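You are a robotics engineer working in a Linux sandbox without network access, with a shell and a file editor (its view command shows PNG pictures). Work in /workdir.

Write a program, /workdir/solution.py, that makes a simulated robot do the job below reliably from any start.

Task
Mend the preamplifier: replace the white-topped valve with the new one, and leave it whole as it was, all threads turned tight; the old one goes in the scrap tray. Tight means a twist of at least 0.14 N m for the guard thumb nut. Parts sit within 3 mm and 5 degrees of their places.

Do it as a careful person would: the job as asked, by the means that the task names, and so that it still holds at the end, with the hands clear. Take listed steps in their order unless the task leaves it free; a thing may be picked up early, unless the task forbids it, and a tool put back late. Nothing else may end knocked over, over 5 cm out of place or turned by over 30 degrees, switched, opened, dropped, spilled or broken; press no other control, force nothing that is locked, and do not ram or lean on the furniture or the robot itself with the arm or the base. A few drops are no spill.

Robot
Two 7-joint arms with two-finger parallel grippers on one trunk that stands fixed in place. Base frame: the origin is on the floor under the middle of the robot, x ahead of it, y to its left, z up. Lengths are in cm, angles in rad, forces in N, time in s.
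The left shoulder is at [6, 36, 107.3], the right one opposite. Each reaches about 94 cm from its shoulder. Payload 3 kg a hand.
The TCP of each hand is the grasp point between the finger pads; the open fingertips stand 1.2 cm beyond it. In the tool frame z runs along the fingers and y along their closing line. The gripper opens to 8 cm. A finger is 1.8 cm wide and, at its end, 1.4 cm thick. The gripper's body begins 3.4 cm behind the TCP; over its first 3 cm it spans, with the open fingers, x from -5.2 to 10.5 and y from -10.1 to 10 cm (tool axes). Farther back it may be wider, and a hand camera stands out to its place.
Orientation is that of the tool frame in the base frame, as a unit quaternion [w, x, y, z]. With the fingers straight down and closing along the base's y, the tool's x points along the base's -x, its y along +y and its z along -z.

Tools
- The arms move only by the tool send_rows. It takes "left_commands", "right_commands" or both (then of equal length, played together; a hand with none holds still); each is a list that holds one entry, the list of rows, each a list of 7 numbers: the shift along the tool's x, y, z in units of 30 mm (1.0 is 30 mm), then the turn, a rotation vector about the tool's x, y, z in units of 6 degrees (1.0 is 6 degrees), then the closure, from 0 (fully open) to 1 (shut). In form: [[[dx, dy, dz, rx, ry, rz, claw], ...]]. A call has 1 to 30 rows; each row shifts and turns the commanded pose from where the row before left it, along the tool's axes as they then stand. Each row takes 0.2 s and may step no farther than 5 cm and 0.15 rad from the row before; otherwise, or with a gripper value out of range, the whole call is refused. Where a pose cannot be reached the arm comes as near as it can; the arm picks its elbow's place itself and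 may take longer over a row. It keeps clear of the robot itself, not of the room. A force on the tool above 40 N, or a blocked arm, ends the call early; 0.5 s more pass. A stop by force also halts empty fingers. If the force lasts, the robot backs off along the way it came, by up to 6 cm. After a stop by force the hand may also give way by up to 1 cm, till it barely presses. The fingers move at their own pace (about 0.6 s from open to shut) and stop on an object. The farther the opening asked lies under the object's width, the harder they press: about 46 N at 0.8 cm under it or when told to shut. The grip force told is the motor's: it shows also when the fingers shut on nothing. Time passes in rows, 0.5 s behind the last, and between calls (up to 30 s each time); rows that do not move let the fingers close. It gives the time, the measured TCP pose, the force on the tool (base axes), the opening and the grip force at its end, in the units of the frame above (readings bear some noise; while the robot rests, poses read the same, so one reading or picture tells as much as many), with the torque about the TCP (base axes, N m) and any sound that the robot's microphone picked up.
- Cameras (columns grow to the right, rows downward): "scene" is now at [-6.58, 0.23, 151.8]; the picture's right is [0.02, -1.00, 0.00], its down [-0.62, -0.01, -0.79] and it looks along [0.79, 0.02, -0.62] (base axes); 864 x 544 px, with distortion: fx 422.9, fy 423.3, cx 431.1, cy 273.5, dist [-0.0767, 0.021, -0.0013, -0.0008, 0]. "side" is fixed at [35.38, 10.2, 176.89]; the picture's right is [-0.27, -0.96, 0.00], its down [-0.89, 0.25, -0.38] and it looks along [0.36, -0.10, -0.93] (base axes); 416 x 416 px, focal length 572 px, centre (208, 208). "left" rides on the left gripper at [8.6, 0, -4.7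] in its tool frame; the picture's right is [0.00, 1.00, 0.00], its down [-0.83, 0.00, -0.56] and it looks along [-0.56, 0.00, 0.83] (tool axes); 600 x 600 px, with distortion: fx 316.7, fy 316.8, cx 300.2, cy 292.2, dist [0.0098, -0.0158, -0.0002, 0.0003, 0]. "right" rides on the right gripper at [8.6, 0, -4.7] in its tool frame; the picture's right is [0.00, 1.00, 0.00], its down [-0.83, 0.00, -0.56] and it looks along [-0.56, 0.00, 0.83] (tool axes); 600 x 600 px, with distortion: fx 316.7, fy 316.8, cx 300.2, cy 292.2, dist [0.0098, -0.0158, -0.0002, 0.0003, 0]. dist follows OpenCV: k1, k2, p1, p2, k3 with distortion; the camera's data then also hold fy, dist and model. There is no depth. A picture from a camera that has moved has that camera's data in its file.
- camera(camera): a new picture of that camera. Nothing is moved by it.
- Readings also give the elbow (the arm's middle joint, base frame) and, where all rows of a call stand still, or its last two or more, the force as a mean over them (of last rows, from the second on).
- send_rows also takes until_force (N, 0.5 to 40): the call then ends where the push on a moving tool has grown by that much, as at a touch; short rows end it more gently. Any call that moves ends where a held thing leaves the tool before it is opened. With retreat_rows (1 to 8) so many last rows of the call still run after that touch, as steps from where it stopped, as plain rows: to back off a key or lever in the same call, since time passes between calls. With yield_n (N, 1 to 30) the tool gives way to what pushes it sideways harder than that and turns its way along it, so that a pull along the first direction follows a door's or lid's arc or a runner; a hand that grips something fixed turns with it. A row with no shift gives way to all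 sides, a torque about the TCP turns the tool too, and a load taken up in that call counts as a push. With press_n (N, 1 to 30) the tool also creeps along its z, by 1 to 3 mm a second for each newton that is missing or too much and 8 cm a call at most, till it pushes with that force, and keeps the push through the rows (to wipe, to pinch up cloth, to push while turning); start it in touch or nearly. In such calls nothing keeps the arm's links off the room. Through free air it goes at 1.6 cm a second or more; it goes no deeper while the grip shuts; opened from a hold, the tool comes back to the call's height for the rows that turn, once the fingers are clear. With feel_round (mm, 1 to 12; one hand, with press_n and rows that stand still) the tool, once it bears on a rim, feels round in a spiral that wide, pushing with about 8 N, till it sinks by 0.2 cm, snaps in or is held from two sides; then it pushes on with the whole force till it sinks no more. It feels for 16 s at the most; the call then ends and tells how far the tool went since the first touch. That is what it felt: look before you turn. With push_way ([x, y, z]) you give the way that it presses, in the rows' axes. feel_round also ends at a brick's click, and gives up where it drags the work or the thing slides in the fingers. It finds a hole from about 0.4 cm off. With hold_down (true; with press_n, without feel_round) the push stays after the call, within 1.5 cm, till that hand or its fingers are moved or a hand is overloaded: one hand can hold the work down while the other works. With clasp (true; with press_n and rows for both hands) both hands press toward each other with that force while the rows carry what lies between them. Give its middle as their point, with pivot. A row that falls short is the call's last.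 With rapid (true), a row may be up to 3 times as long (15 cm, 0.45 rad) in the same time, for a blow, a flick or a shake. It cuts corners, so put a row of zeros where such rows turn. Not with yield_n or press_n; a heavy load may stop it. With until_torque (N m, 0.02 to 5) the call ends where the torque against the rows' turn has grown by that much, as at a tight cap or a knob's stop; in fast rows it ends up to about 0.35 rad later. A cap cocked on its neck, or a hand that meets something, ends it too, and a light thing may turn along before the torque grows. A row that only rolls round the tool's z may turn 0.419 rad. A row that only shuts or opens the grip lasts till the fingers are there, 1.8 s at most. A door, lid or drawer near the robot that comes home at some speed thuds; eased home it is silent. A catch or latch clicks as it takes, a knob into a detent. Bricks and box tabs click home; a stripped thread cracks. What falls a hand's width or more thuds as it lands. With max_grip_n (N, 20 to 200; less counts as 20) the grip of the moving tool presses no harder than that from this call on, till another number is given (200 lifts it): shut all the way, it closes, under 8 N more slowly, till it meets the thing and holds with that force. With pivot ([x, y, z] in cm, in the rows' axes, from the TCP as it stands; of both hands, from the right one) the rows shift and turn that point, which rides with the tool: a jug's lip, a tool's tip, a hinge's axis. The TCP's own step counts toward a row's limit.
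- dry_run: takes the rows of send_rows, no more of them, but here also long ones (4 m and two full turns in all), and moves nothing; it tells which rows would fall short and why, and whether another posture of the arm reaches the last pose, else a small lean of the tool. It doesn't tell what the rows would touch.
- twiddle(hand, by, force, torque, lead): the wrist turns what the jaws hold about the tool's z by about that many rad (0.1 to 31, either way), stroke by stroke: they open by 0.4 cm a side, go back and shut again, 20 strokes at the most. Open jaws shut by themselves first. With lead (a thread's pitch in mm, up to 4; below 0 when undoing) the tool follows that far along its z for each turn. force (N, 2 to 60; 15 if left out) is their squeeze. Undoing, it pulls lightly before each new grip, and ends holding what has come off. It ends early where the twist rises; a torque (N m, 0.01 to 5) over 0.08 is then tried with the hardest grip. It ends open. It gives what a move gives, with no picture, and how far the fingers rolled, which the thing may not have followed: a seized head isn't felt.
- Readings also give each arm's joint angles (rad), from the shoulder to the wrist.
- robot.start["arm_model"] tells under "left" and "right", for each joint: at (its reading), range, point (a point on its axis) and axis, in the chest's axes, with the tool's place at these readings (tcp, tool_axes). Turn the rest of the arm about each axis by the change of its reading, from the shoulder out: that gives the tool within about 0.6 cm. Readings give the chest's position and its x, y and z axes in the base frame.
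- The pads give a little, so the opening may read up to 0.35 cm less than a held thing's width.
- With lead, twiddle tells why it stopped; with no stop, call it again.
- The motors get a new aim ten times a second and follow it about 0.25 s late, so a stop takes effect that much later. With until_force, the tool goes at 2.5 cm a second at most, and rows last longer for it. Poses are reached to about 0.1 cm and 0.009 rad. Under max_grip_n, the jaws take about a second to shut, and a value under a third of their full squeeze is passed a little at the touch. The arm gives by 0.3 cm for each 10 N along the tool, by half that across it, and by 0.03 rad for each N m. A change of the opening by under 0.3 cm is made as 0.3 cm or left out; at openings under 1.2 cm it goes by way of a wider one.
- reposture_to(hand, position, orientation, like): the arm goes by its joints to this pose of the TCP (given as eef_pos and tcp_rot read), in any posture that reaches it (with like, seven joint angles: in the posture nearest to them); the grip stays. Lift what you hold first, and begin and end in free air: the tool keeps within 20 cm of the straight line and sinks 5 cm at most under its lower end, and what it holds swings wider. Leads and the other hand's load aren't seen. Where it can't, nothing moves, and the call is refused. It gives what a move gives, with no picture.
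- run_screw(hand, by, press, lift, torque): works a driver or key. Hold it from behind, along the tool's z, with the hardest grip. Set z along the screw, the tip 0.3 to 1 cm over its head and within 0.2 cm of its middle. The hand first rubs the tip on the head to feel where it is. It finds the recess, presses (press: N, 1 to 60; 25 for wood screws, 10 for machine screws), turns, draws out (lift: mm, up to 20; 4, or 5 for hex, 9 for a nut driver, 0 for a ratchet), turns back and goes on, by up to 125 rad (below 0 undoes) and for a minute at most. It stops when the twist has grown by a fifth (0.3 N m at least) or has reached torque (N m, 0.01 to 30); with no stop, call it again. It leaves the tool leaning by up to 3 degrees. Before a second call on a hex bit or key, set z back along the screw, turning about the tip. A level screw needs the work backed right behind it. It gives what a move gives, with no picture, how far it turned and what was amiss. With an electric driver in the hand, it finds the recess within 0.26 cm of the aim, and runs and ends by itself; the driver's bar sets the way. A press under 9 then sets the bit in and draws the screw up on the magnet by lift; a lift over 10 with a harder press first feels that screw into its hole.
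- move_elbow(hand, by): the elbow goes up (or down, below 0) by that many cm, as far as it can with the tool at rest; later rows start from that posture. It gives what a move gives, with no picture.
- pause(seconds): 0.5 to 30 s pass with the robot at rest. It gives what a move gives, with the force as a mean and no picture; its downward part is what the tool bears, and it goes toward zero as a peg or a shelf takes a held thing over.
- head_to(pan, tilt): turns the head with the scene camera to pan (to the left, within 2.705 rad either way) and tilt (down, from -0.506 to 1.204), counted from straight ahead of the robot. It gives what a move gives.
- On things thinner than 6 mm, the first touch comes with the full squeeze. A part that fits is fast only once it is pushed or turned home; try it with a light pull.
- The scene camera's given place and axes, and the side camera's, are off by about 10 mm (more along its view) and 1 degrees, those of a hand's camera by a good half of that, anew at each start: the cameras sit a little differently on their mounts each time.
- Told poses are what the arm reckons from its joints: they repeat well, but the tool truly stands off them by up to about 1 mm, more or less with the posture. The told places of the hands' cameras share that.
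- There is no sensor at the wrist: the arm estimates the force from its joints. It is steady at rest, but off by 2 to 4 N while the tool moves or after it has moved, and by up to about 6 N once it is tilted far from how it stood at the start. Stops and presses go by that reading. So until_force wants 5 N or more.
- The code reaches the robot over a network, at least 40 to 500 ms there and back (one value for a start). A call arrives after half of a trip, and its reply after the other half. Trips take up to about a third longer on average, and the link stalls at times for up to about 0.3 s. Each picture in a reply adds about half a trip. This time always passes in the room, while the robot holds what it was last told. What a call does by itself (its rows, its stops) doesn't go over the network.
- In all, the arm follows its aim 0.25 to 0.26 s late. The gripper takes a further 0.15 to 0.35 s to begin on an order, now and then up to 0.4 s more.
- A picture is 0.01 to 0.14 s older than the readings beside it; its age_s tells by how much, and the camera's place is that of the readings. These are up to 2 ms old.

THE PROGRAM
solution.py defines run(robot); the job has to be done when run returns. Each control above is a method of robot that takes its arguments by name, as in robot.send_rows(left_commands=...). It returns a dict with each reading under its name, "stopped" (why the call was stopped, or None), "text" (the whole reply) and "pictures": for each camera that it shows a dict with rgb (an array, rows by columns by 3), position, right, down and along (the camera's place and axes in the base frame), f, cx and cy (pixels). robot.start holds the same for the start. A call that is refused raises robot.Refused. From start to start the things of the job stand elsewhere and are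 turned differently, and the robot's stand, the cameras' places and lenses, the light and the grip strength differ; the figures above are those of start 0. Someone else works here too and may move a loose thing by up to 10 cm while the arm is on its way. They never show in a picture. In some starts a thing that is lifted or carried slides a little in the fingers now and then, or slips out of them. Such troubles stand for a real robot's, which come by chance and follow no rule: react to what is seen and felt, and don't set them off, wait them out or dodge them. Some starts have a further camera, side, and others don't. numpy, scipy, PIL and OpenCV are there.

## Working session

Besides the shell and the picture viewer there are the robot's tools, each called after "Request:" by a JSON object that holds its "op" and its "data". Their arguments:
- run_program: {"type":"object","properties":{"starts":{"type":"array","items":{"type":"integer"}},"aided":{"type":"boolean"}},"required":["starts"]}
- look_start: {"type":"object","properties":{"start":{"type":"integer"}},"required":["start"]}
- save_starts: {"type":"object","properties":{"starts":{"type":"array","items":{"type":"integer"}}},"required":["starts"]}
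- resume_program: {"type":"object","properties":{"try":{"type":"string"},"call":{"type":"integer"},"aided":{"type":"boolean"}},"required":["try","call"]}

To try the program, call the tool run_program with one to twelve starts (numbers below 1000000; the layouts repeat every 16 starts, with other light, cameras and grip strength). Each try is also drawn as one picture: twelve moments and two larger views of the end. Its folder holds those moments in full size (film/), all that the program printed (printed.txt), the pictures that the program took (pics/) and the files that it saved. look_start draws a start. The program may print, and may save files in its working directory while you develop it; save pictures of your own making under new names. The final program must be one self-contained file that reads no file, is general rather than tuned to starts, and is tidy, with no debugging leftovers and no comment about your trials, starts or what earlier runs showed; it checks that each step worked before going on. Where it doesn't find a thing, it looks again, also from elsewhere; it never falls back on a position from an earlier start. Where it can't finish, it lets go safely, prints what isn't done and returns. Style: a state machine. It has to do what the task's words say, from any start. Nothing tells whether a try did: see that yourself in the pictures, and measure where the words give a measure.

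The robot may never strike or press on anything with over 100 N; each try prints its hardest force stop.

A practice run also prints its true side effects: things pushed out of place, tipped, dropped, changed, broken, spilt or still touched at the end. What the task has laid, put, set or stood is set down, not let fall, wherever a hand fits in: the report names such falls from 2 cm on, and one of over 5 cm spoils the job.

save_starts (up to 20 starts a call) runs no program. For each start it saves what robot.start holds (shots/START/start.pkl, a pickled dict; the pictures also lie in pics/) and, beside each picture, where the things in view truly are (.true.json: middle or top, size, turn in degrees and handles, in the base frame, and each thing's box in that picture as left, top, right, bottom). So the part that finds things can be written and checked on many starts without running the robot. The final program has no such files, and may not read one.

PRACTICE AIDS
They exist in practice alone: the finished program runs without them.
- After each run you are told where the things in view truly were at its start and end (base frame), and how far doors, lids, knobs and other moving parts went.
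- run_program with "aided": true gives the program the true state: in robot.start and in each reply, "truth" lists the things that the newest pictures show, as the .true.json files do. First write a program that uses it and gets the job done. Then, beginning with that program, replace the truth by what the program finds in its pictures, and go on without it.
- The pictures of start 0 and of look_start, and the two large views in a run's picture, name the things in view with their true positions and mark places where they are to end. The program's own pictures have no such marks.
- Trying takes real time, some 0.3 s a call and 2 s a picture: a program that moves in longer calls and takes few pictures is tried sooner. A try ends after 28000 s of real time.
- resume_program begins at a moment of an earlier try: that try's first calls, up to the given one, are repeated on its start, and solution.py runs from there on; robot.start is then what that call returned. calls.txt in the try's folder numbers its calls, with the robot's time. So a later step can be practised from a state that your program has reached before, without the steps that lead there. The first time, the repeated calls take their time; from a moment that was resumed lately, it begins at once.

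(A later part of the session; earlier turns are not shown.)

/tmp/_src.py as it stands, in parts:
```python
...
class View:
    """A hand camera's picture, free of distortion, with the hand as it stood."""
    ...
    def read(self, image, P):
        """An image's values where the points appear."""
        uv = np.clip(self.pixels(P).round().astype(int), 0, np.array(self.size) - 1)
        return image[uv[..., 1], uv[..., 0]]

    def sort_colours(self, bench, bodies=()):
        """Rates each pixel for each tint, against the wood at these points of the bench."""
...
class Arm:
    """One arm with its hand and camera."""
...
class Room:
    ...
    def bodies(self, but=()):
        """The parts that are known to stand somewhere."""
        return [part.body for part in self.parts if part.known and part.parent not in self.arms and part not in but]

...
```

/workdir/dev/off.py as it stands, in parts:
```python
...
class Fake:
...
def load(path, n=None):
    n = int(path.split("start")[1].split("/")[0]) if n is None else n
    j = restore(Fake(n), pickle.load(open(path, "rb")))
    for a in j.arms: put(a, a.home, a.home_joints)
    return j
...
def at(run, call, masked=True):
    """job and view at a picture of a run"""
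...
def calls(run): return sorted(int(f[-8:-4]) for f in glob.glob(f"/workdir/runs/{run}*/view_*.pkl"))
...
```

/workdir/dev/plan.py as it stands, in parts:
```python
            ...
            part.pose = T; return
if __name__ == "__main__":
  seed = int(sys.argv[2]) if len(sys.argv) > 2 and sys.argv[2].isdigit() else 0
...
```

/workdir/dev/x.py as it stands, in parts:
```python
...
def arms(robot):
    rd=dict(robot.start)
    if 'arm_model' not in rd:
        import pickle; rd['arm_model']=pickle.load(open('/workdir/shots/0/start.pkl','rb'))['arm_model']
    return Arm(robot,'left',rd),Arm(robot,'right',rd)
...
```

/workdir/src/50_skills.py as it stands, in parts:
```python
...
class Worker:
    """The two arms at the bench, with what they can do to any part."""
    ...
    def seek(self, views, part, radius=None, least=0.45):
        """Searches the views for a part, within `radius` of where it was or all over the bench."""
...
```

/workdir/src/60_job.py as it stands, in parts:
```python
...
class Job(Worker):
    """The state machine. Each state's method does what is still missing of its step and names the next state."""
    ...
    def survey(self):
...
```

Request:
{"op": "run_program", "data": {"starts": [44,45,46,47,48,49,50,51,52,53,54,55], "aided": true}}

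```text
start 44: the program ran to its end; ended at 1305 s after 286 calls; force stops 0; side effects: none; picture: runs/030_start44/film.png
truly, at the start (base frame, cm): guard plate middle [76.1, 10.0, 93.9], turned -90.0 degrees; valve middle [74.8, 32.5, 81.5], turned -104.0 degrees; valve shield middle [76.1, 10.0, 88.8], turned -90.0 degrees; guard thumb nut middle [76.1, 15.6, 95.1], turned -90.0 degrees; guard thumb nut middle [76.1, 4.4, 95.1], turned -90.0 degrees; white-topped valve middle [76.1, 10.0, 88.7], turned -90.0 degrees; scrap tray top [75.9, -13.8, 80.4], turned -89.0 degrees; valve holder middle [77.4, 23.7, 81.0], turned -104.0 degrees; valve preamplifier middle [77.3, 10.0, 87.7], turned -90.0 degrees; scrap tray middle [75.9, -13.8, 81.2], turned -89.0 degrees
truly, at the end (base frame, cm): guard plate middle [76.0, 10.1, 93.9], turned -90.0 degrees; valve middle [76.0, 10.0, 88.7], turned -90.0 degrees; valve shield middle [76.0, 10.0, 88.8], turned -90.0 degrees; guard thumb nut middle [76.0, 15.6, 95.1], turned 106.0 degrees; guard thumb nut middle [75.9, 4.4, 95.1], turned 54.0 degrees; white-topped valve middle [76.7, -13.9, 81.9], turned -177.0 degrees; scrap tray top [75.9, -13.8, 80.4], turned -89.0 degrees
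truly, parts that move: top sideboard drawer slides from 0 (shut) to 308 (open) mm: 0 at the start, 0 to 0 on the way, 0 at the end; left sideboard door turns from 0 (shut) to 108 (open) degrees: 0 at the start, 0 to 0 on the way, 0 at the end
Trying to take off the guard plate: the left arm was stopped: stopped in row 8 (left hand): the held thing left the tool; the commanded pose is now the measured one
The preamplifier is mended.

start 45: the program ran to its end; ended at 1313 s after 286 calls; force stops 0; side effects: none; picture: runs/030_start45/film.png
truly, at the start (base frame, cm): guard plate middle [71.1, 15.0, 93.9], turned -90.0 degrees; valve middle [69.2, 39.5, 81.5], turned 82.0 degrees; valve shield middle [71.1, 15.0, 88.8], turned -90.0 degrees; guard thumb nut middle [71.1, 20.6, 95.1], turned -90.0 degrees; guard thumb nut middle [71.1, 9.4, 95.1], turned -90.0 degrees; white-topped valve middle [71.1, 15.0, 88.7], turned -90.0 degrees; scrap tray top [73.6, -19.8, 80.4], turned -57.0 degrees
truly, at the end (base frame, cm): guard plate middle [70.9, 15.0, 93.9], turned -90.0 degrees; valve middle [71.0, 15.0, 88.7], turned -90.0 degrees; valve shield middle [71.0, 15.0, 88.8], turned -88.0 degrees; guard thumb nut middle [71.0, 20.6, 95.1], turned 75.0 degrees; guard thumb nut middle [70.9, 9.4, 95.1], turned 45.0 degrees; white-topped valve middle [73.5, -19.8, 81.9], turned -148.0 degrees; scrap tray top [73.6, -19.8, 80.4], turned -57.0 degrees
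truly, parts that move: top sideboard drawer slides from 0 (shut) to 308 (open) mm: 0 at the start, 0 to 0 on the way, 0 at the end; left sideboard door turns from 0 (shut) to 108 (open) degrees: 0 at the start, 0 to 0 on the way, 0 at the end
Trying to take off the guard plate: the place for the guard plate is not free
The preamplifier is mended.

start 46: the program ran to its end; ended at 937 s after 273 calls; force stops 0; side effects: none; picture: runs/030_start46/film.png
truly, at the start (base frame, cm): guard plate middle [71.1, 5.0, 93.9], turned -90.0 degrees; valve middle [66.9, 29.1, 81.5], turned -103.0 degrees; valve shield middle [71.1, 5.0, 88.8], turned -90.0 degrees; guard thumb nut middle [71.1, 10.6, 95.1], turned -90.0 degrees; guard thumb nut middle [71.1, -0.6, 95.1], turned -90.0 degrees; white-topped valve middle [71.1, 5.0, 88.7], turned -90.0 degrees; scrap tray top [70.6, -17.0, 80.4], turned -94.0 degrees; scrap tray middle [70.6, -17.0, 81.2], turned -94.0 degrees; pencil middle [92.3, -23.4, 88.9], turned -29.0 degrees
truly, at the end (base frame, cm): guard plate middle [71.9, 45.2, 80.5], turned -45.0 degrees; valve middle [70.9, 5.0, 88.7], turned -89.0 degrees; valve shield middle [70.9, 5.0, 88.8], turned -90.0 degrees; guard thumb nut middle [69.3, 33.1, 80.7], turned 119.0 degrees; guard thumb nut middle [69.3, 39.0, 80.7], turned 66.0 degrees; white-topped valve middle [70.5, -16.6, 81.9], turned 179.0 degrees; scrap tray top [70.6, -17.0, 80.4], turned -94.0 degrees
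truly, parts that move: top sideboard drawer slides from 0 (shut) to 308 (open) mm: 0 at the start, 0 to 0 on the way, 0 at the end; left sideboard door turns from 0 (shut) to 108 (open) degrees: 0 at the start, 0 to 0 on the way, 0 at the end
Trying to put the guard plate back: not where it was: the guard plate
Trying to put the guard plate back: no grip suits the guard plate
Trying to put the guard plate back: no grip suits the guard plate
Trying to put the guard plate back: no grip suits the guard plate
Trying to put the guard plate back: no grip suits the guard plate
Trying to put the guard plate back: no grip suits the guard plate
Trying to put the guard plate back: no grip suits the guard plate
Trying to put the guard plate back: no grip suits the guard plate
Trying to put the guard plate back: no grip suits the guard plate
Trying to put the guard plate back: no grip suits the guard plate
Trying to put the guard plate back: no grip suits the guard plate
Trying to put the guard plate back: no grip suits the guard plate
Not done: put the guard plate back; tighten the thumb nuts; check the work

start 47: the program did not end by itself; ended at 56 s after 34 calls; force stops 0; side effects: none; picture: runs/030_start47/film.png
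truly, at the start (base frame, cm): guard plate middle [76.1, 5.0, 93.9], turned -90.0 degrees; valve middle [83.9, 19.6, 81.5], turned -57.0 degrees; valve shield middle [76.1, 5.0, 88.8], turned -90.0 degrees; guard thumb nut middle [76.1, 10.6, 95.1], turned -90.0 degrees; guard thumb nut middle [76.1, -0.6, 95.1], turned -90.0 degrees; white-topped valve middle [76.1, 5.0, 88.7], turned -90.0 degrees; scrap tray top [75.3, -17.0, 80.4], turned -91.0 degrees; valve holder middle [76.0, 23.2, 81.0], turned -96.0 degrees; scrap tray middle [75.3, -17.0, 81.2], turned -91.0 degrees; valve preamplifier middle [77.3, 5.0, 87.7], turned -90.0 degrees
truly, at the end (base frame, cm): guard plate middle [76.1, 5.0, 93.9], turned -90.0 degrees; valve middle [83.9, 19.6, 81.5], turned -57.0 degrees; valve shield middle [76.1, 5.0, 88.8], turned -90.0 degrees; guard thumb nut middle [76.1, 10.6, 95.1], turned -90.0 degrees; guard thumb nut middle [76.1, -0.6, 95.1], turned -90.0 degrees; white-topped valve middle [76.1, 5.0, 88.7], turned -90.0 degrees; scrap tray top [75.3, -17.0, 80.4], turned -91.0 degrees; valve preamplifier middle [77.3, 5.0, 87.7], turned -90.0 degrees; preamplifier leaflet middle [98.2, 5.0, 93.3], turned -90.0 degrees; scrap tray middle [75.3, -17.0, 81.2], turned -91.0 degrees; valve holder middle [76.0, 23.2, 81.0], turned -96.0 degrees; pencil middle [97.3, -23.4, 88.9], turned -29.0 degrees; pen middle [97.6, -26.5, 87.5], turned 29.0 degrees; marker pen middle [100.3, -23.3, 87.1], turned 17.0 degrees; pen middle [102.5, -23.6, 87.5], turned -152.0 degrees; pen pot middle [100.0, -25.0, 84.9], turned -90.0 degrees
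truly, parts that move: top sideboard drawer slides from 0 (shut) to 308 (open) mm: 0 at the start, 0 to 0 on the way, 0 at the end

start 48: the program ran to its end; ended at 1284 s after 288 calls; force stops 0; side effects: none; picture: runs/030_start48/film.png
truly, at the start (base frame, cm): guard plate middle [76.1, 5.0, 93.9], turned -90.0 degrees; valve middle [73.6, 22.3, 81.5], turned 145.0 degrees; valve shield middle [76.1, 5.0, 88.8], turned -90.0 degrees; guard thumb nut middle [76.1, 10.6, 95.1], turned -90.0 degrees; guard thumb nut middle [76.1, -0.6, 95.1], turned -90.0 degrees; white-topped valve middle [76.1, 5.0, 88.7], turned -90.0 degrees; scrap tray top [77.2, -16.3, 80.4], turned -98.0 degrees
truly, at the end (base frame, cm): guard plate middle [76.0, 5.0, 93.9], turned -90.0 degrees; valve middle [75.9, 5.1, 88.7], turned -88.0 degrees; valve shield middle [75.9, 5.1, 88.8], turned -92.0 degrees; guard thumb nut middle [75.9, 10.7, 95.1], turned -57.0 degrees; guard thumb nut middle [76.0, -0.5, 95.1], turned 145.0 degrees; white-topped valve middle [77.0, -16.9, 81.9], turned 176.0 degrees; scrap tray top [77.2, -16.3, 80.4], turned -98.0 degrees
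truly, parts that move: top sideboard drawer slides from 0 (shut) to 308 (open) mm: 0 at the start, 0 to 0 on the way, 0 at the end; left sideboard door turns from 0 (shut) to 108 (open) degrees: 0 at the start, 0 to 0 on the way, 0 at the end
The preamplifier is mended.

start 49: the program ran to its end; ended at 1160 s after 266 calls; force stops 0; side effects: none; picture: runs/030_start49/film.png
truly, at the start (base frame, cm): guard plate middle [66.1, 20.0, 93.9], turned -90.0 degrees; valve middle [69.1, 39.4, 81.5], turned 94.0 degrees; valve shield middle [66.1, 20.0, 88.8], turned -90.0 degrees; guard thumb nut middle [66.1, 25.6, 95.1], turned -90.0 degrees; guard thumb nut middle [66.1, 14.4, 95.1], turned -90.0 degrees; white-topped valve middle [66.1, 20.0, 88.7], turned -90.0 degrees; scrap tray top [69.1, -13.7, 80.4], turned -62.0 degrees; valve holder middle [69.3, 33.8, 81.0], turned -123.0 degrees; valve preamplifier middle [67.3, 20.0, 87.7], turned -90.0 degrees; fern middle [83.0, 58.0, 91.9], turned -90.0 degrees; scrap tray middle [69.1, -13.7, 81.2], turned -62.0 degrees
truly, at the end (base frame, cm): guard plate middle [65.9, 20.1, 93.9], turned -90.0 degrees; valve middle [65.8, 20.0, 88.7], turned -91.0 degrees; valve shield middle [65.8, 20.0, 88.8], turned -92.0 degrees; guard thumb nut middle [65.9, 25.6, 95.1], turned -168.0 degrees; guard thumb nut middle [65.8, 14.4, 95.1], turned -72.0 degrees; white-topped valve middle [69.5, -13.5, 81.9], turned 32.0 degrees; scrap tray top [69.8, -13.4, 80.4], turned -62.0 degrees; valve holder middle [69.3, 33.8, 81.0], turned -123.0 degrees; valve preamplifier middle [67.0, 20.0, 87.7], turned -90.0 degrees
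truly, parts that move: top sideboard drawer slides from 0 (shut) to 308 (open) mm: 0 at the start, 0 to 0 on the way, 0 at the end; left sideboard door turns from 0 (shut) to 108 (open) degrees: 0 at the start, 0 to 0 on the way, 0 at the end
The preamplifier is mended.

start 50: the program did not end by itself; ended at 76 s after 40 calls; force stops 0; side effects: none; picture: runs/030_start50/film.png
truly, at the start (base frame, cm): guard plate middle [76.1, 5.0, 93.9], turned -90.0 degrees; valve middle [81.5, 25.0, 81.5], turned -130.0 degrees; valve shield middle [76.1, 5.0, 88.8], turned -90.0 degrees; guard thumb nut middle [76.1, 10.6, 95.1], turned -90.0 degrees; guard thumb nut middle [76.1, -0.6, 95.1], turned -90.0 degrees; white-topped valve middle [76.1, 5.0, 88.7], turned -90.0 degrees; scrap tray top [77.5, -22.2, 80.4], turned -76.0 degrees; scrap tray middle [77.5, -22.2, 81.2], turned -76.0 degrees; valve holder middle [74.7, 23.6, 81.0], turned -117.0 degrees; pencil middle [97.3, -23.4, 88.9], turned -29.0 degrees; pen middle [97.6, -26.5, 87.5], turned 29.0 degrees; valve preamplifier middle [77.3, 5.0, 87.7], turned -90.0 degrees
truly, at the end (base frame, cm): guard plate middle [76.1, 5.0, 93.9], turned -90.0 degrees; valve middle [81.5, 25.0, 81.5], turned -130.0 degrees; valve shield middle [76.1, 5.0, 88.8], turned -90.0 degrees; guard thumb nut middle [76.1, 10.6, 95.1], turned -90.0 degrees; guard thumb nut middle [76.1, -0.6, 95.1], turned -90.0 degrees; white-topped valve middle [76.1, 5.0, 88.7], turned -90.0 degrees; scrap tray top [77.5, -22.2, 80.4], turned -76.0 degrees; scrap tray middle [77.5, -22.2, 81.2], turned -76.0 degrees; valve preamplifier middle [77.3, 5.0, 87.7], turned -90.0 degrees; pencil middle [97.3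, -23.4, 88.9], turned -29.0 degrees; pen middle [97.6, -26.5, 87.5], turned 29.0 degrees; preamplifier leaflet middle [98.2, 5.0, 93.3], turned -90.0 degrees; marker pen middle [100.3, -23.3, 87.1], turned 17.0 degrees; pen middle [99.9, -27.8, 87.5], turned 91.0 degrees; pen pot middle [100.0, -25.0, 84.9], turned -90.0 degrees; pen middle [102.5, -23.6, 87.5], turned -152.0 degrees
truly, parts that move: top sideboard drawer slides from 0 (shut) to 308 (open) mm: 0 at the start, 0 to 0 on the way, 0 at the end

start 51: the program ran to its end; ended at 1506 s after 467 calls; force stops 0; side effects: none; picture: runs/030_start51/film.png
truly, at the start (base frame, cm): guard plate middle [76.1, 15.0, 93.9], turned -90.0 degrees; valve middle [74.5, 40.7, 81.5], turned -75.0 degrees; valve shield middle [76.1, 15.0, 88.8], turned -90.0 degrees; guard thumb nut middle [76.1, 20.6, 95.1], turned -90.0 degrees; guard thumb nut middle [76.1, 9.4, 95.1], turned -90.0 degrees; white-topped valve middle [76.1, 15.0, 88.7], turned -90.0 degrees; scrap tray top [80.2, -20.0, 80.4], turned -61.0 degrees; scrap tray middle [80.2, -20.0, 81.2], turned -61.0 degrees; pencil middle [97.3, -13.4, 88.9], turned -29.0 degrees; pen middle [97.6, -16.5, 87.5], turned 29.0 degrees
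truly, at the end (base frame, cm): guard plate middle [76.1, 15.1, 93.9], turned -90.0 degrees; valve middle [76.1, 15.0, 88.7], turned -87.0 degrees; valve shield middle [76.1, 15.0, 88.8], turned -92.0 degrees; guard thumb nut middle [76.3, 36.1, 80.7], turned 167.0 degrees; guard thumb nut middle [72.7, -1.7, 81.0], turned 55.0 degrees; white-topped valve middle [80.2, -20.2, 81.9], turned -149.0 degrees; scrap tray top [80.2, -20.0, 80.4], turned -61.0 degrees
truly, parts that move: top sideboard drawer slides from 0 (shut) to 308 (open) mm: 0 at the start, 0 to 0 on the way, 0 at the end; left sideboard door turns from 0 (shut) to 108 (open) degrees: 0 at the start, 0 to 0 on the way, 0 at the end
Trying to tighten the thumb nuts: the left arm was stopped: stopped in row 3 (left hand): the held thing left the tool; the commanded pose is now the measured one
Trying to tighten the thumb nuts: not where it was: the right nut
Trying to tighten the thumb nuts: not where it was: the right nut
Trying to tighten the thumb nuts: not where it was: the right nut
Trying to tighten the thumb nuts: not where it was: the right nut
Trying to tighten the thumb nuts: not where it was: the right nut
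Trying to tighten the thumb nuts: not where it was: the right nut
Trying to tighten the thumb nuts: not where it was: the right nut
Trying to tighten the thumb nuts: not where it was: the right nut
Trying to tighten the thumb nuts: not where it was: the right nut
Trying to tighten the thumb nuts: not where it was: the right nut
Trying to tighten the thumb nuts: not where it was: the right nut
Not done: tighten the thumb nuts; check the work

start 52: the program ran to its end; ended at 1240 s after 295 calls; force stops 0; side effects: none; picture: runs/030_start52/film.png
truly, at the start (base frame, cm): guard plate middle [76.1, 5.0, 93.9], turned -90.0 degrees; valve middle [78.5, 25.6, 81.5], turned -97.0 degrees; valve shield middle [76.1, 5.0, 88.8], turned -90.0 degrees; guard thumb nut middle [76.1, 10.6, 95.1], turned -90.0 degrees; guard thumb nut middle [76.1, -0.6, 95.1], turned -90.0 degrees; white-topped valve middle [76.1, 5.0, 88.7], turned -90.0 degrees; scrap tray top [78.3, -14.8, 80.4], turned -58.0 degrees; valve holder middle [78.2, 18.3, 81.0], turned -82.0 degrees
truly, at the end (base frame, cm): guard plate middle [76.0, 5.0, 93.9], turned -90.0 degrees; valve middle [75.9, 4.9, 88.7], turned -90.0 degrees; valve shield middle [75.9, 4.9, 88.8], turned -90.0 degrees; guard thumb nut middle [75.9, 10.5, 95.1], turned 83.0 degrees; guard thumb nut middle [75.9, -0.7, 95.1], turned 137.0 degrees; white-topped valve middle [78.3, -14.6, 81.9], turned -151.0 degrees; scrap tray top [78.3, -14.8, 80.4], turned -58.0 degrees
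truly, parts that move: top sideboard drawer slides from 0 (shut) to 308 (open) mm: 0 at the start, 0 to 0 on the way, 0 at the end; left sideboard door turns from 0 (shut) to 108 (open) degrees: 0 at the start, 0 to 0 on the way, 0 at the end
Trying to take off the guard plate: the guard plate does not come down to its place
The preamplifier is mended.

start 53: the program ran to its end; ended at 766 s after 190 calls; force stops 0; side effects: amp guard is still touched; picture: runs/030_start53/film.png
truly, at the start (base frame, cm): guard plate middle [71.1, 10.0, 93.9], turned -90.0 degrees; valve middle [71.8, 34.0, 81.5], turned 119.0 degrees; valve shield middle [71.1, 10.0, 88.8], turned -90.0 degrees; guard thumb nut middle [71.1, 15.6, 95.1], turned -90.0 degrees; guard thumb nut middle [71.1, 4.4, 95.1], turned -90.0 degrees; white-topped valve middle [71.1, 10.0, 88.7], turned -90.0 degrees; scrap tray top [71.9, -22.6, 80.4], turned -113.0 degrees; scrap tray middle [71.9, -22.6, 81.2], turned -113.0 degrees; pencil middle [92.3, -18.4, 88.9], turned -29.0 degrees; pen middle [92.6, -21.5, 87.5], turned 29.0 degrees; pen middle [94.9, -22.8, 87.5], turned 91.0 degrees; marker pen middle [95.3, -18.3, 87.1], turned 17.0 degrees; pencil middle [97.8, -21.6, 88.9], turned 150.0 degrees; pen middle [97.5, -18.6, 87.5], turned -152.0 degrees; pen pot middle [95.0, -20.0, 84.9], turned -90.0 degrees; valve holder middle [72.1, 23.8, 81.0], turned -92.0 degrees
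truly, at the end (base frame, cm): guard plate middle [48.1, 36.0, 117.5], turned 0.0 degrees; valve middle [72.1, 23.9, 84.7], turned 124.0 degrees; valve shield middle [71.0, 10.0, 88.8], turned -90.0 degrees; guard thumb nut middle [67.7, 40.8, 80.7], turned 110.0 degrees; guard thumb nut middle [71.5, 41.2, 80.7], turned -88.0 degrees; white-topped valve middle [71.0, 10.0, 88.7], turned -90.0 degrees; scrap tray top [71.9, -22.6, 80.4], turned -113.0 degrees
truly, parts that move: top sideboard drawer slides from 0 (shut) to 308 (open) mm: 0 at the start, 0 to 0 on the way, 0 at the end; left sideboard door turns from 0 (shut) to 108 (open) degrees: 0 at the start, 0 to 0 on the way, 0 at the end
Trying to take off the guard plate: there is no room to set the guard plate down
Trying to take off the guard plate: there is no room to set the guard plate down
Trying to take off the guard plate: there is no room to set the guard plate down
Trying to take off the guard plate: there is no room to set the guard plate down
Trying to take off the guard plate: there is no room to set the guard plate down
Trying to take off the guard plate: there is no room to set the guard plate down
Trying to take off the guard plate: there is no room to set the guard plate down
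Trying to take off the guard plate: there is no room to set the guard plate down
Trying to take off the guard plate: there is no room to set the guard plate down
Trying to take off the guard plate: there is no room to set the guard plate down
Trying to take off the guard plate: there is no room to set the guard plate down
Trying to take off the guard plate: there is no room to set the guard plate down
Not done: take off the guard plate; take off the shield; put the old valve in the scrap tray; fit the new valve; put the shield back; put the guard plate back; tighten the thumb nuts; check the work

start 54: the program ran to its end; ended at 538 s after 147 calls; force stops 0; side effects: none; picture: runs/030_start54/film.png
truly, at the start (base frame, cm): guard plate middle [71.1, 10.0, 93.9], turned -90.0 degrees; valve middle [71.9, 20.4, 81.5], turned 56.0 degrees; valve shield middle [71.1, 10.0, 88.8], turned -90.0 degrees; guard thumb nut middle [71.1, 15.6, 95.1], turned -90.0 degrees; guard thumb nut middle [71.1, 4.4, 95.1], turned -90.0 degrees; white-topped valve middle [71.1, 10.0, 88.7], turned -90.0 degrees; scrap tray top [83.6, -18.6, 80.4], turned -100.0 degrees; valve holder middle [73.1, 26.3, 81.0], turned -122.0 degrees; valve preamplifier middle [72.3, 10.0, 87.7], turned -90.0 degrees
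truly, at the end (base frame, cm): guard plate middle [71.1, 10.0, 93.9], turned -90.0 degrees; valve middle [72.2, 20.5, 81.5], turned 61.0 degrees; valve shield middle [71.1, 10.0, 88.8], turned -90.0 degrees; guard thumb nut middle [71.1, 15.6, 95.1], turned -90.0 degrees; guard thumb nut middle [71.1, 4.4, 95.1], turned -90.0 degrees; white-topped valve middle [71.1, 10.0, 88.7], turned -90.0 degrees; scrap tray top [83.6, -18.6, 80.4], turned -100.0 degrees
truly, parts that move: top sideboard drawer slides from 0 (shut) to 308 (open) mm: 0 at the start, 0 to 0 on the way, 0 at the end; left sideboard door turns from 0 (shut) to 108 (open) degrees: 0 at the start, 0 to 0 on the way, 0 at the end
Trying to stand the new valve in the holder: not where it was: the new valve
Trying to stand the new valve in the holder: not where it was: the new valve
Trying to stand the new valve in the holder: not where it was: the new valve
Trying to stand the new valve in the holder: not where it was: the new valve
Trying to stand the new valve in the holder: not where it was: the new valve
Trying to stand the new valve in the holder: not where it was: the new valve
Trying to stand the new valve in the holder: not where it was: the new valve
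Trying to stand the new valve in the holder: not where it was: the new valve
Trying to stand the new valve in the holder: not where it was: the new valve
Trying to stand the new valve in the holder: not where it was: the new valve
Trying to stand the new valve in the holder: not where it was: the new valve
Not done: stand the new valve in the holder; undo the thumb nuts; take off the guard plate; take off the shield; put the old valve in the scrap tray; fit the new valve; put the shield back; put the guard plate back; tighten the thumb nuts; check the work

start 55: the program ran to its end; ended at 1262 s after 281 calls; force stops 0; side effects: none; picture: runs/030_start55/film.png
truly, at the start (base frame, cm): guard plate middle [66.1, 10.0, 93.9], turned -90.0 degrees; valve middle [65.5, -6.8, 81.5], turned -91.0 degrees; valve shield middle [66.1, 10.0, 88.8], turned -90.0 degrees; guard thumb nut middle [66.1, 15.6, 95.1], turned -90.0 degrees; guard thumb nut middle [66.1, 4.4, 95.1], turned -90.0 degrees; white-topped valve middle [66.1, 10.0, 88.7], turned -90.0 degrees; scrap tray top [74.4, -22.3, 80.4], turned -106.0 degrees; scrap tray middle [74.4, -22.3, 81.2], turned -106.0 degrees; pencil middle [87.3, -18.4, 88.9], turned -29.0 degrees; pen middle [87.6, -21.5, 87.5], turned 29.0 degrees; pen middle [89.9, -22.8, 87.5], turned 91.0 degrees; valve holder middle [63.6, 23.4, 81.0], turned -77.0 degrees; marker pen middle [90.3, -18.3, 87.1], turned 17.0 degrees; pencil middle [92.8, -21.6, 88.9], turned 150.0 degrees; valve preamplifier middle [67.3, 10.0, 87.7], turned -90.0 degrees; pen middle [92.5, -18.6, 87.5], turned -152.0 degrees
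truly, at the end (base frame, cm): guard plate middle [65.9, 10.1, 93.9], turned -90.0 degrees; valve middle [66.0, 10.0, 88.7], turned -91.0 degrees; valve shield middle [66.0, 10.0, 88.8], turned -88.0 degrees; guard thumb nut middle [66.0, 15.6, 95.1], turned -106.0 degrees; guard thumb nut middle [66.0, 4.4, 95.1], turned 8.0 degrees; white-topped valve middle [73.0, -23.5, 81.9], turned 160.0 degrees; scrap tray top [74.4, -22.3, 80.4], turned -106.0 degrees; valve holder middle [63.7, 23.5, 81.0], turned -77.0 degrees
truly, parts that move: top sideboard drawer slides from 0 (shut) to 308 (open) mm: 0 at the start, 0 to 0 on the way, 0 at the end; left sideboard door turns from 0 (shut) to 108 (open) degrees: 0 at the start, 0 to 0 on the way, 0 at the end
Trying to tighten the thumb nuts: not where it was: the right nut
The preamplifier is mended.
```

```bash
cd /workdir; for n in 47 50; do tail -14 runs/030_start$n/log.txt | cut -c1-200; done; grep -h "SLIDE\|WRIGGLE\|sink .* False" runs/030*/log.txt | sed -E 's/  +/ /g; s/ yaw.*//' | cut -c1-150 | head -70
```

```text
[27 45s]     r send_rows 12  p=[74.71  5.4  99.05] yaw=-69.6 lean=12.0 F=[-0.8  0.2 -1.2] Mz=-0.05 gap=7.99 q=[ 0.57  0.8  -0.04  1.13  0.03  1.    1.75] cpu=0.2
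[28 45s]     r camera   p=[74.71  5.4  99.05] yaw=-69.6 lean=12.0 F=[-0.8  0.2 -1.2] Mz=-0.05 gap=7.99 q=[ 0.57  0.8  -0.04  1.13  0.03  1.    1.75] cpu=0.0
[29 48s]     r send_rows 12  p=[ 72.85  -0.84 102.07] yaw=2.2 lean=23.4 F=[ 1.1 -0.4 -3.3] Mz=0.09 gap=7.99 q=[0.16 0.64 0.34 1.37 0.2  0.99 0.28] cpu=0.1
[30 48s]     r camera   p=[ 72.85  -0.84 102.07] yaw=2.2 lean=23.4 F=[ 1.1 -0.4 -3.3] Mz=0.09 gap=7.99 q=[0.16 0.64 0.34 1.37 0.2  0.99 0.28] cpu=0.0
[31 52s]     r send_rows 12  p=[74.78  2.69 98.72] yaw=70.5 lean=11.6 F=[-0.3  0.4 -1.2] Mz=0.07 gap=7.99 q=[ 0.28  0.78  0.34  1.22 -0.28  0.98 -0.58] cpu=0.1
[32 52s]     r camera   p=[74.78  2.69 98.72] yaw=70.5 lean=11.6 F=[-0.3  0.4 -1.2] Mz=0.07 gap=7.99 q=[ 0.28  0.78  0.34  1.22 -0.28  0.98 -0.58] cpu=0.0
[33 55s]     r send_rows 10  p=[ 77.11   0.24 103.12] yaw=129.6 lean=12.1 F=[-1.7  1.3 -0.7] Mz=-0.06 gap=7.99 q=[ 0.17  0.82  0.5   1.09 -0.39  1.11 -1.64] cpu=0.1
[34 55s]     r camera   p=[ 77.11   0.24 103.12] yaw=129.6 lean=12.1 F=[-1.7  1.3 -0.7] Mz=-0.06 gap=7.99 q=[ 0.17  0.82  0.5   1.09 -0.39  1.11 -1.64] cpu=0.0
[34 55s]   calibrated n=7 amp [76.03  5.24 79.8 ] -0.13 fix [ 0.03  0.03 -0.96] [ 0.21 -0.13  0.14] ERR [-0.07  0.24 -0.22] yaw -0.1/-90.0 tilt 0.0/0
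[34 55s]   calibrated n=7 amp [76.01  5.23 79.88] -0.13 fix [ 0.03  0.08 -1.03] [ 0.21 -0.13  0.14] ERR [-0.09  0.23 -0.14] yaw -0.1/-90.0 tilt 0.0/0
[34 55s]   calibrated n=9 amp [76.06  5.01 79.88] 0.01 fix [ 0.14 -0.22  0.09] [-0.27  0.44  0.13] ERR [-0.04  0.01 -0.14] yaw 0.0/-90.0 tilt 0.0/0
[34 55s]   measure preamplifier sup=0.66 d=[-0.    0.01 -0.  ] at [76.05  5.02 79.88] 0.01 
[34 55s]   seek scrap tray True [ 75.31 -16.67  79.88] ERR [ 0.01  0.33 -0.12] yaw 89.5/-91.0 tilt 0.0/0
[34 55s]   seek holder True [75.88 23.27 79.88] ERR [-0.12  0.07 -0.12] yaw 83.0/-96.0 tilt 0.0/0
[34 54s]   calibrated n=9 amp [76.14  4.97 79.9 ] -0.04 fix [-0.27  0.05 -0.18] [-0.46  0.01 -0.1 ] ERR [ 0.04 -0.03 -0.12] yaw -0.0/-90.0 tilt 0.0/0
[34 54s]   measure preamplifier sup=0.66 d=[-0.    0.01 -0.  ] at [76.14  4.98 79.9 ] -0.04 
[34 54s]   seek scrap tray True [ 77.59 -22.19  79.9 ] ERR [ 0.09  0.01 -0.1 ] yaw 103.4/-76.0 tilt 0.0/0
[34 54s]   seek holder True [74.72 23.59 79.9 ] ERR [ 0.02 -0.01 -0.1 ] yaw 63.3/-117.0 tilt 0.0/0
[34 54s]   seek new valve False
[35 66s]     r send_rows 20  p=[ 47.85 -35.8  118.49] yaw=-0.2 lean=0.1 F=[ 0.7  0.  -0.4] Mz=-0.03 gap=7.99 q=[-0.34 -0.47  0.29  2.23  0.13  1.36 -0.11] cpu=7.4
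[36 69s]     l send_rows 10  p=[ 66.46  20.39 100.46] yaw=50.5 lean=9.8 F=[ 0.6  0.  -1.4] Mz=0.04 gap=7.99 q=[-0.26  0.25  0.55  2.01 -0.22  0.76  1.28] cpu=0.1
[37 69s]     l camera   p=[ 66.46  20.39 100.46] yaw=50.5 lean=9.8 F=[ 0.6  0.  -1.4] Mz=0.04 gap=7.99 q=[-0.26  0.25  0.55  2.01 -0.22  0.76  1.28] cpu=0.0
[38 72s]     l send_rows 10  p=[ 48.    35.9  118.32] yaw=-0.2 lean=0.5 F=[0.2 0.1 0.1] Mz=-0.21 gap=7.99 q=[-0.37 -0.47  0.3   2.24  0.14  1.35 -0.13] cpu=0.1
[39 75s]     r send_rows 12  p=[ 66.55 -11.13 100.53] yaw=-50.5 lean=9.7 F=[2.6 0.6 0.7] Mz=0.00 gap=7.99 q=[-0.13  0.35  0.57  1.88 -0.3   0.81  1.46] cpu=0.1
[40 75s]     r camera   p=[ 66.55 -11.13 100.53] yaw=-50.5 lean=9.7 F=[2.6 0.6 0.7] Mz=0.00 gap=7.99 q=[-0.13  0.35  0.57  1.88 -0.3   0.81  1.46] cpu=0.0
[40 75s]   measure preamplifier sup=0.64 d=[ 0.   -0.01  0.  ] at [76.14  4.97 79.9 ] -0.03 
[40 75s]   measure scrap tray sup=0.63 d=[ 0.   -0.11  0.  ] at [ 77.59 -22.3   79.9 ] 103.32 ERR [ 0.09 -0.1  -0.1 ] yaw 103.3/-76.0 tilt 0.0/0
[40 75s]   measure holder sup=0.89 d=[ 0.01  0.01 -0.  ] at [74.72 23.6  79.9 ] 62.80 
[52 116s] SLIDE new valve move=[-0.31 0. 0.07] belief ERR [ 0.23 -0.16 -0.01]
[73 354s] SLIDE left nut move=[0. 0. 0.4] belief ERR [-0.05 0.02 -0.38]
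[90 579s] SLIDE right nut move=[-0.01 0. 0.26] belief ERR [-0.03 -0.05 -0.26]
[143 675s] SLIDE old valve move=[0.15 0. 0.21] belief ERR [-0.14 -0.06 0.09]
[145 641s] SLIDE old valve move=[ 0.07 0. -0.32] belief ERR [ 0.04 -0.02 0.21]
[171 742s] SLIDE new valve move=[-0. 0. 0.64] belief ERR [-0.01 -0.01 -0.72]
[57 108s] SLIDE new valve move=[-0.25 0. 0.05] belief ERR [ 0.01 -0.04 -0.19]
[121 607s] SLIDE guard plate move=[0. 0. 0.56] belief ERR [ 0.05 -0.02 -0.61]
[88 377s] SLIDE left nut move=[-0. 0. 0.42] belief ERR [ 0.04 0.03 -0.57]
[107 586s] SLIDE right nut move=[-0. 0. 0.22] belief ERR [ 0.11 -0.04 -0.38]
[49 89s] SLIDE new valve move=[-0.24 0. 0.05] belief ERR [ 0.18 -0.03 -0.07]
[143 665s] SLIDE old valve move=[-0.03 0. 0.26] belief ERR [ 0.14 -0.01 -0.25]
```

```bash
cd /workdir && tail -5 runs/030_start47/printed.txt runs/030_start50/printed.txt; cat > /tmp/t.py <<'EOF'
exec(open("/workdir/dev/off.py").read())
import faulthandler; faulthandler.enable()
run="030_start47"
cs=calls(run); print(cs)
j,arm,v=at(run,cs[-1])
import time
vs=[]
for c in cs:
    jj,a,v=at(run,c); vs.append(v)
print(j.room.corners)
EOF
OMP_NUM_THREADS=1 timeout 300 python3 /tmp/t.py; free -g; dmesg 2>/dev/null | tail -5
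```

```text
[3, 5, 7, 9, 11, 13, 15, 17, 19, 22, 24, 26, 28, 30, 32, 34]
               total        used        free      shared  buff/cache   available
Mem:               3           0           2           0           0           3
Swap:              0           0           0tail: option used in invalid context -- 5
Traceback (most recent call last):
  File "/tmp/t.py", line 9, in <module>
    jj,a,v=at(run,c); vs.append(v)
           ~~^^^^^^^
  File "<string>", line 40, in at
  File "<string>", line 15, in load
  File "<string>", line 9, in restore
TypeError: 'NoneType' object is not subscriptable
```

```bash
cd /workdir && for n in 47 50; do cat runs/030_start$n/printed.txt | tail -n 5; tail -n 3 runs/030_start$n/calls.txt | cut -c1-200; done; cat > /tmp/t.py <<'EOF'
exec(open("/workdir/dev/off.py").read())
import faulthandler, resource; faulthandler.enable()
run="030_start50"
vs=[at(run,c) for c in (37,40)]
j=vs[-1][0]; views=[v for _,_,v in vs]
for c in (19,22,24,9,11,13):
    d=pickle.load(open(f"/workdir/runs/{run}/view_{c:04d}.pkl","rb")); a=j.arms[d["arm"]=="right"]; a.readings.update(d["readings"])
    v=View({**d["pic"],"rgb":cv2.imdecode(d["pic"]["rgb"],1)},a.camera,a.pose,a.gap); v.sort_colours(j.room.wood,j.room.bodies()); views.append(v)
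print(resource.getrusage(0).ru_maxrss/1e3)
for vv in (views,views[:2],views[2:]):
    print(j.seek(vv,j.new), resource.getrusage(0).ru_maxrss/1e3, j.new.known and j.new.middle)
EOF
OMP_NUM_THREADS=1 timeout 300 python3 /tmp/t.py
```

```text
32 52.3 s camera
33 55.3 s send_rows
34 55.5 s camera
38 71.5 s send_rows
39 75.4 s send_rows
40 75.5 s camera
288.736
False 493.668 False
False 493.668 False
True 493.668 [81.86 24.88 81.47]
```

```bash
cd /workdir && cat > dev/replay.py <<'EOF'
"""replay the survey of a run from its pictures: replay.py RUN..."""
exec(open("/workdir/dev/off.py").read())
import faulthandler, resource, time; faulthandler.enable()
rss = lambda: int(resource.getrusage(0).ru_maxrss / 1e3)
class Out(Exception): pass
def replay(run):
    n = int(run.split("start")[1]); j = Job(Fake(n)); cs = calls(run)
    def picture(arm):
        if not cs: raise Out
        d = pickle.load(open(f"/workdir/runs/{run}/view_{cs.pop(0):04d}.pkl", "rb")); arm.readings.update(d["readings"])
        if d["arm"] != arm.name: raise Out
        return View({**d["pic"], "rgb": cv2.imdecode(d["pic"]["rgb"], 1)}, arm.camera, arm.pose, arm.gap)
    Arm.picture = picture; Worker.travel = lambda *a, **k: None
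    try: j.survey()
    except (Out, Trouble) as e: print("  ended:", repr(e))
    return j
if __name__ == "__main__":
    _s = Worker.seek
    def seek(s, views, part, *a):
        t = time.process_time(); r = _s(s, views, part, *a); print("  seek", part.name, len(views), r, r and part.middle, f"{time.process_time() - t:.1f}s rss {rss()}", flush=True); return r
    Worker.seek = seek
    for run in sys.argv[1:]: print(run); replay(run); print("  rss", rss())
EOF
OMP_NUM_THREADS=1 timeout 500 python3 dev/replay.py 030_start47; OMP_NUM_THREADS=1 timeout 500 python3 dev/replay.py 030_start50; cat /sys/fs/cgroup/memory.max /sys/fs/cgroup/memory.events 2>/dev/null; ulimit -a | grep -i mem
```

```text
030_start47
  seek preamplifier 2 True [76.54  5.26 84.16] 1.0s rss 286
  seek scrap tray 4 True [ 75.31 -16.67  81.08] 0.7s rss 581
  seek holder 4 True [75.88 23.27 81.88] 0.9s rss 581
  seek new valve 4 True [83.99 19.82 81.45] 1.9s rss 635
  rss 635
030_start50
  seek preamplifier 2 True [77.18  5.88 83.16] 1.1s rss 321
  seek scrap tray 4 True [ 77.59 -22.19  81.1 ] 0.7s rss 572
  seek holder 4 True [74.72 23.59 81.9 ] 0.9s rss 572
  seek new valve 4 False False 2.0s rss 652
  seek new valve 6 True [81.93 24.92 81.47] 2.9s rss 702
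  rss 702
max locked memory           (kbytes, -l) 8192
max memory size             (kbytes, -m) unlimited
virtual memory              (kbytes, -v) unlimited
```

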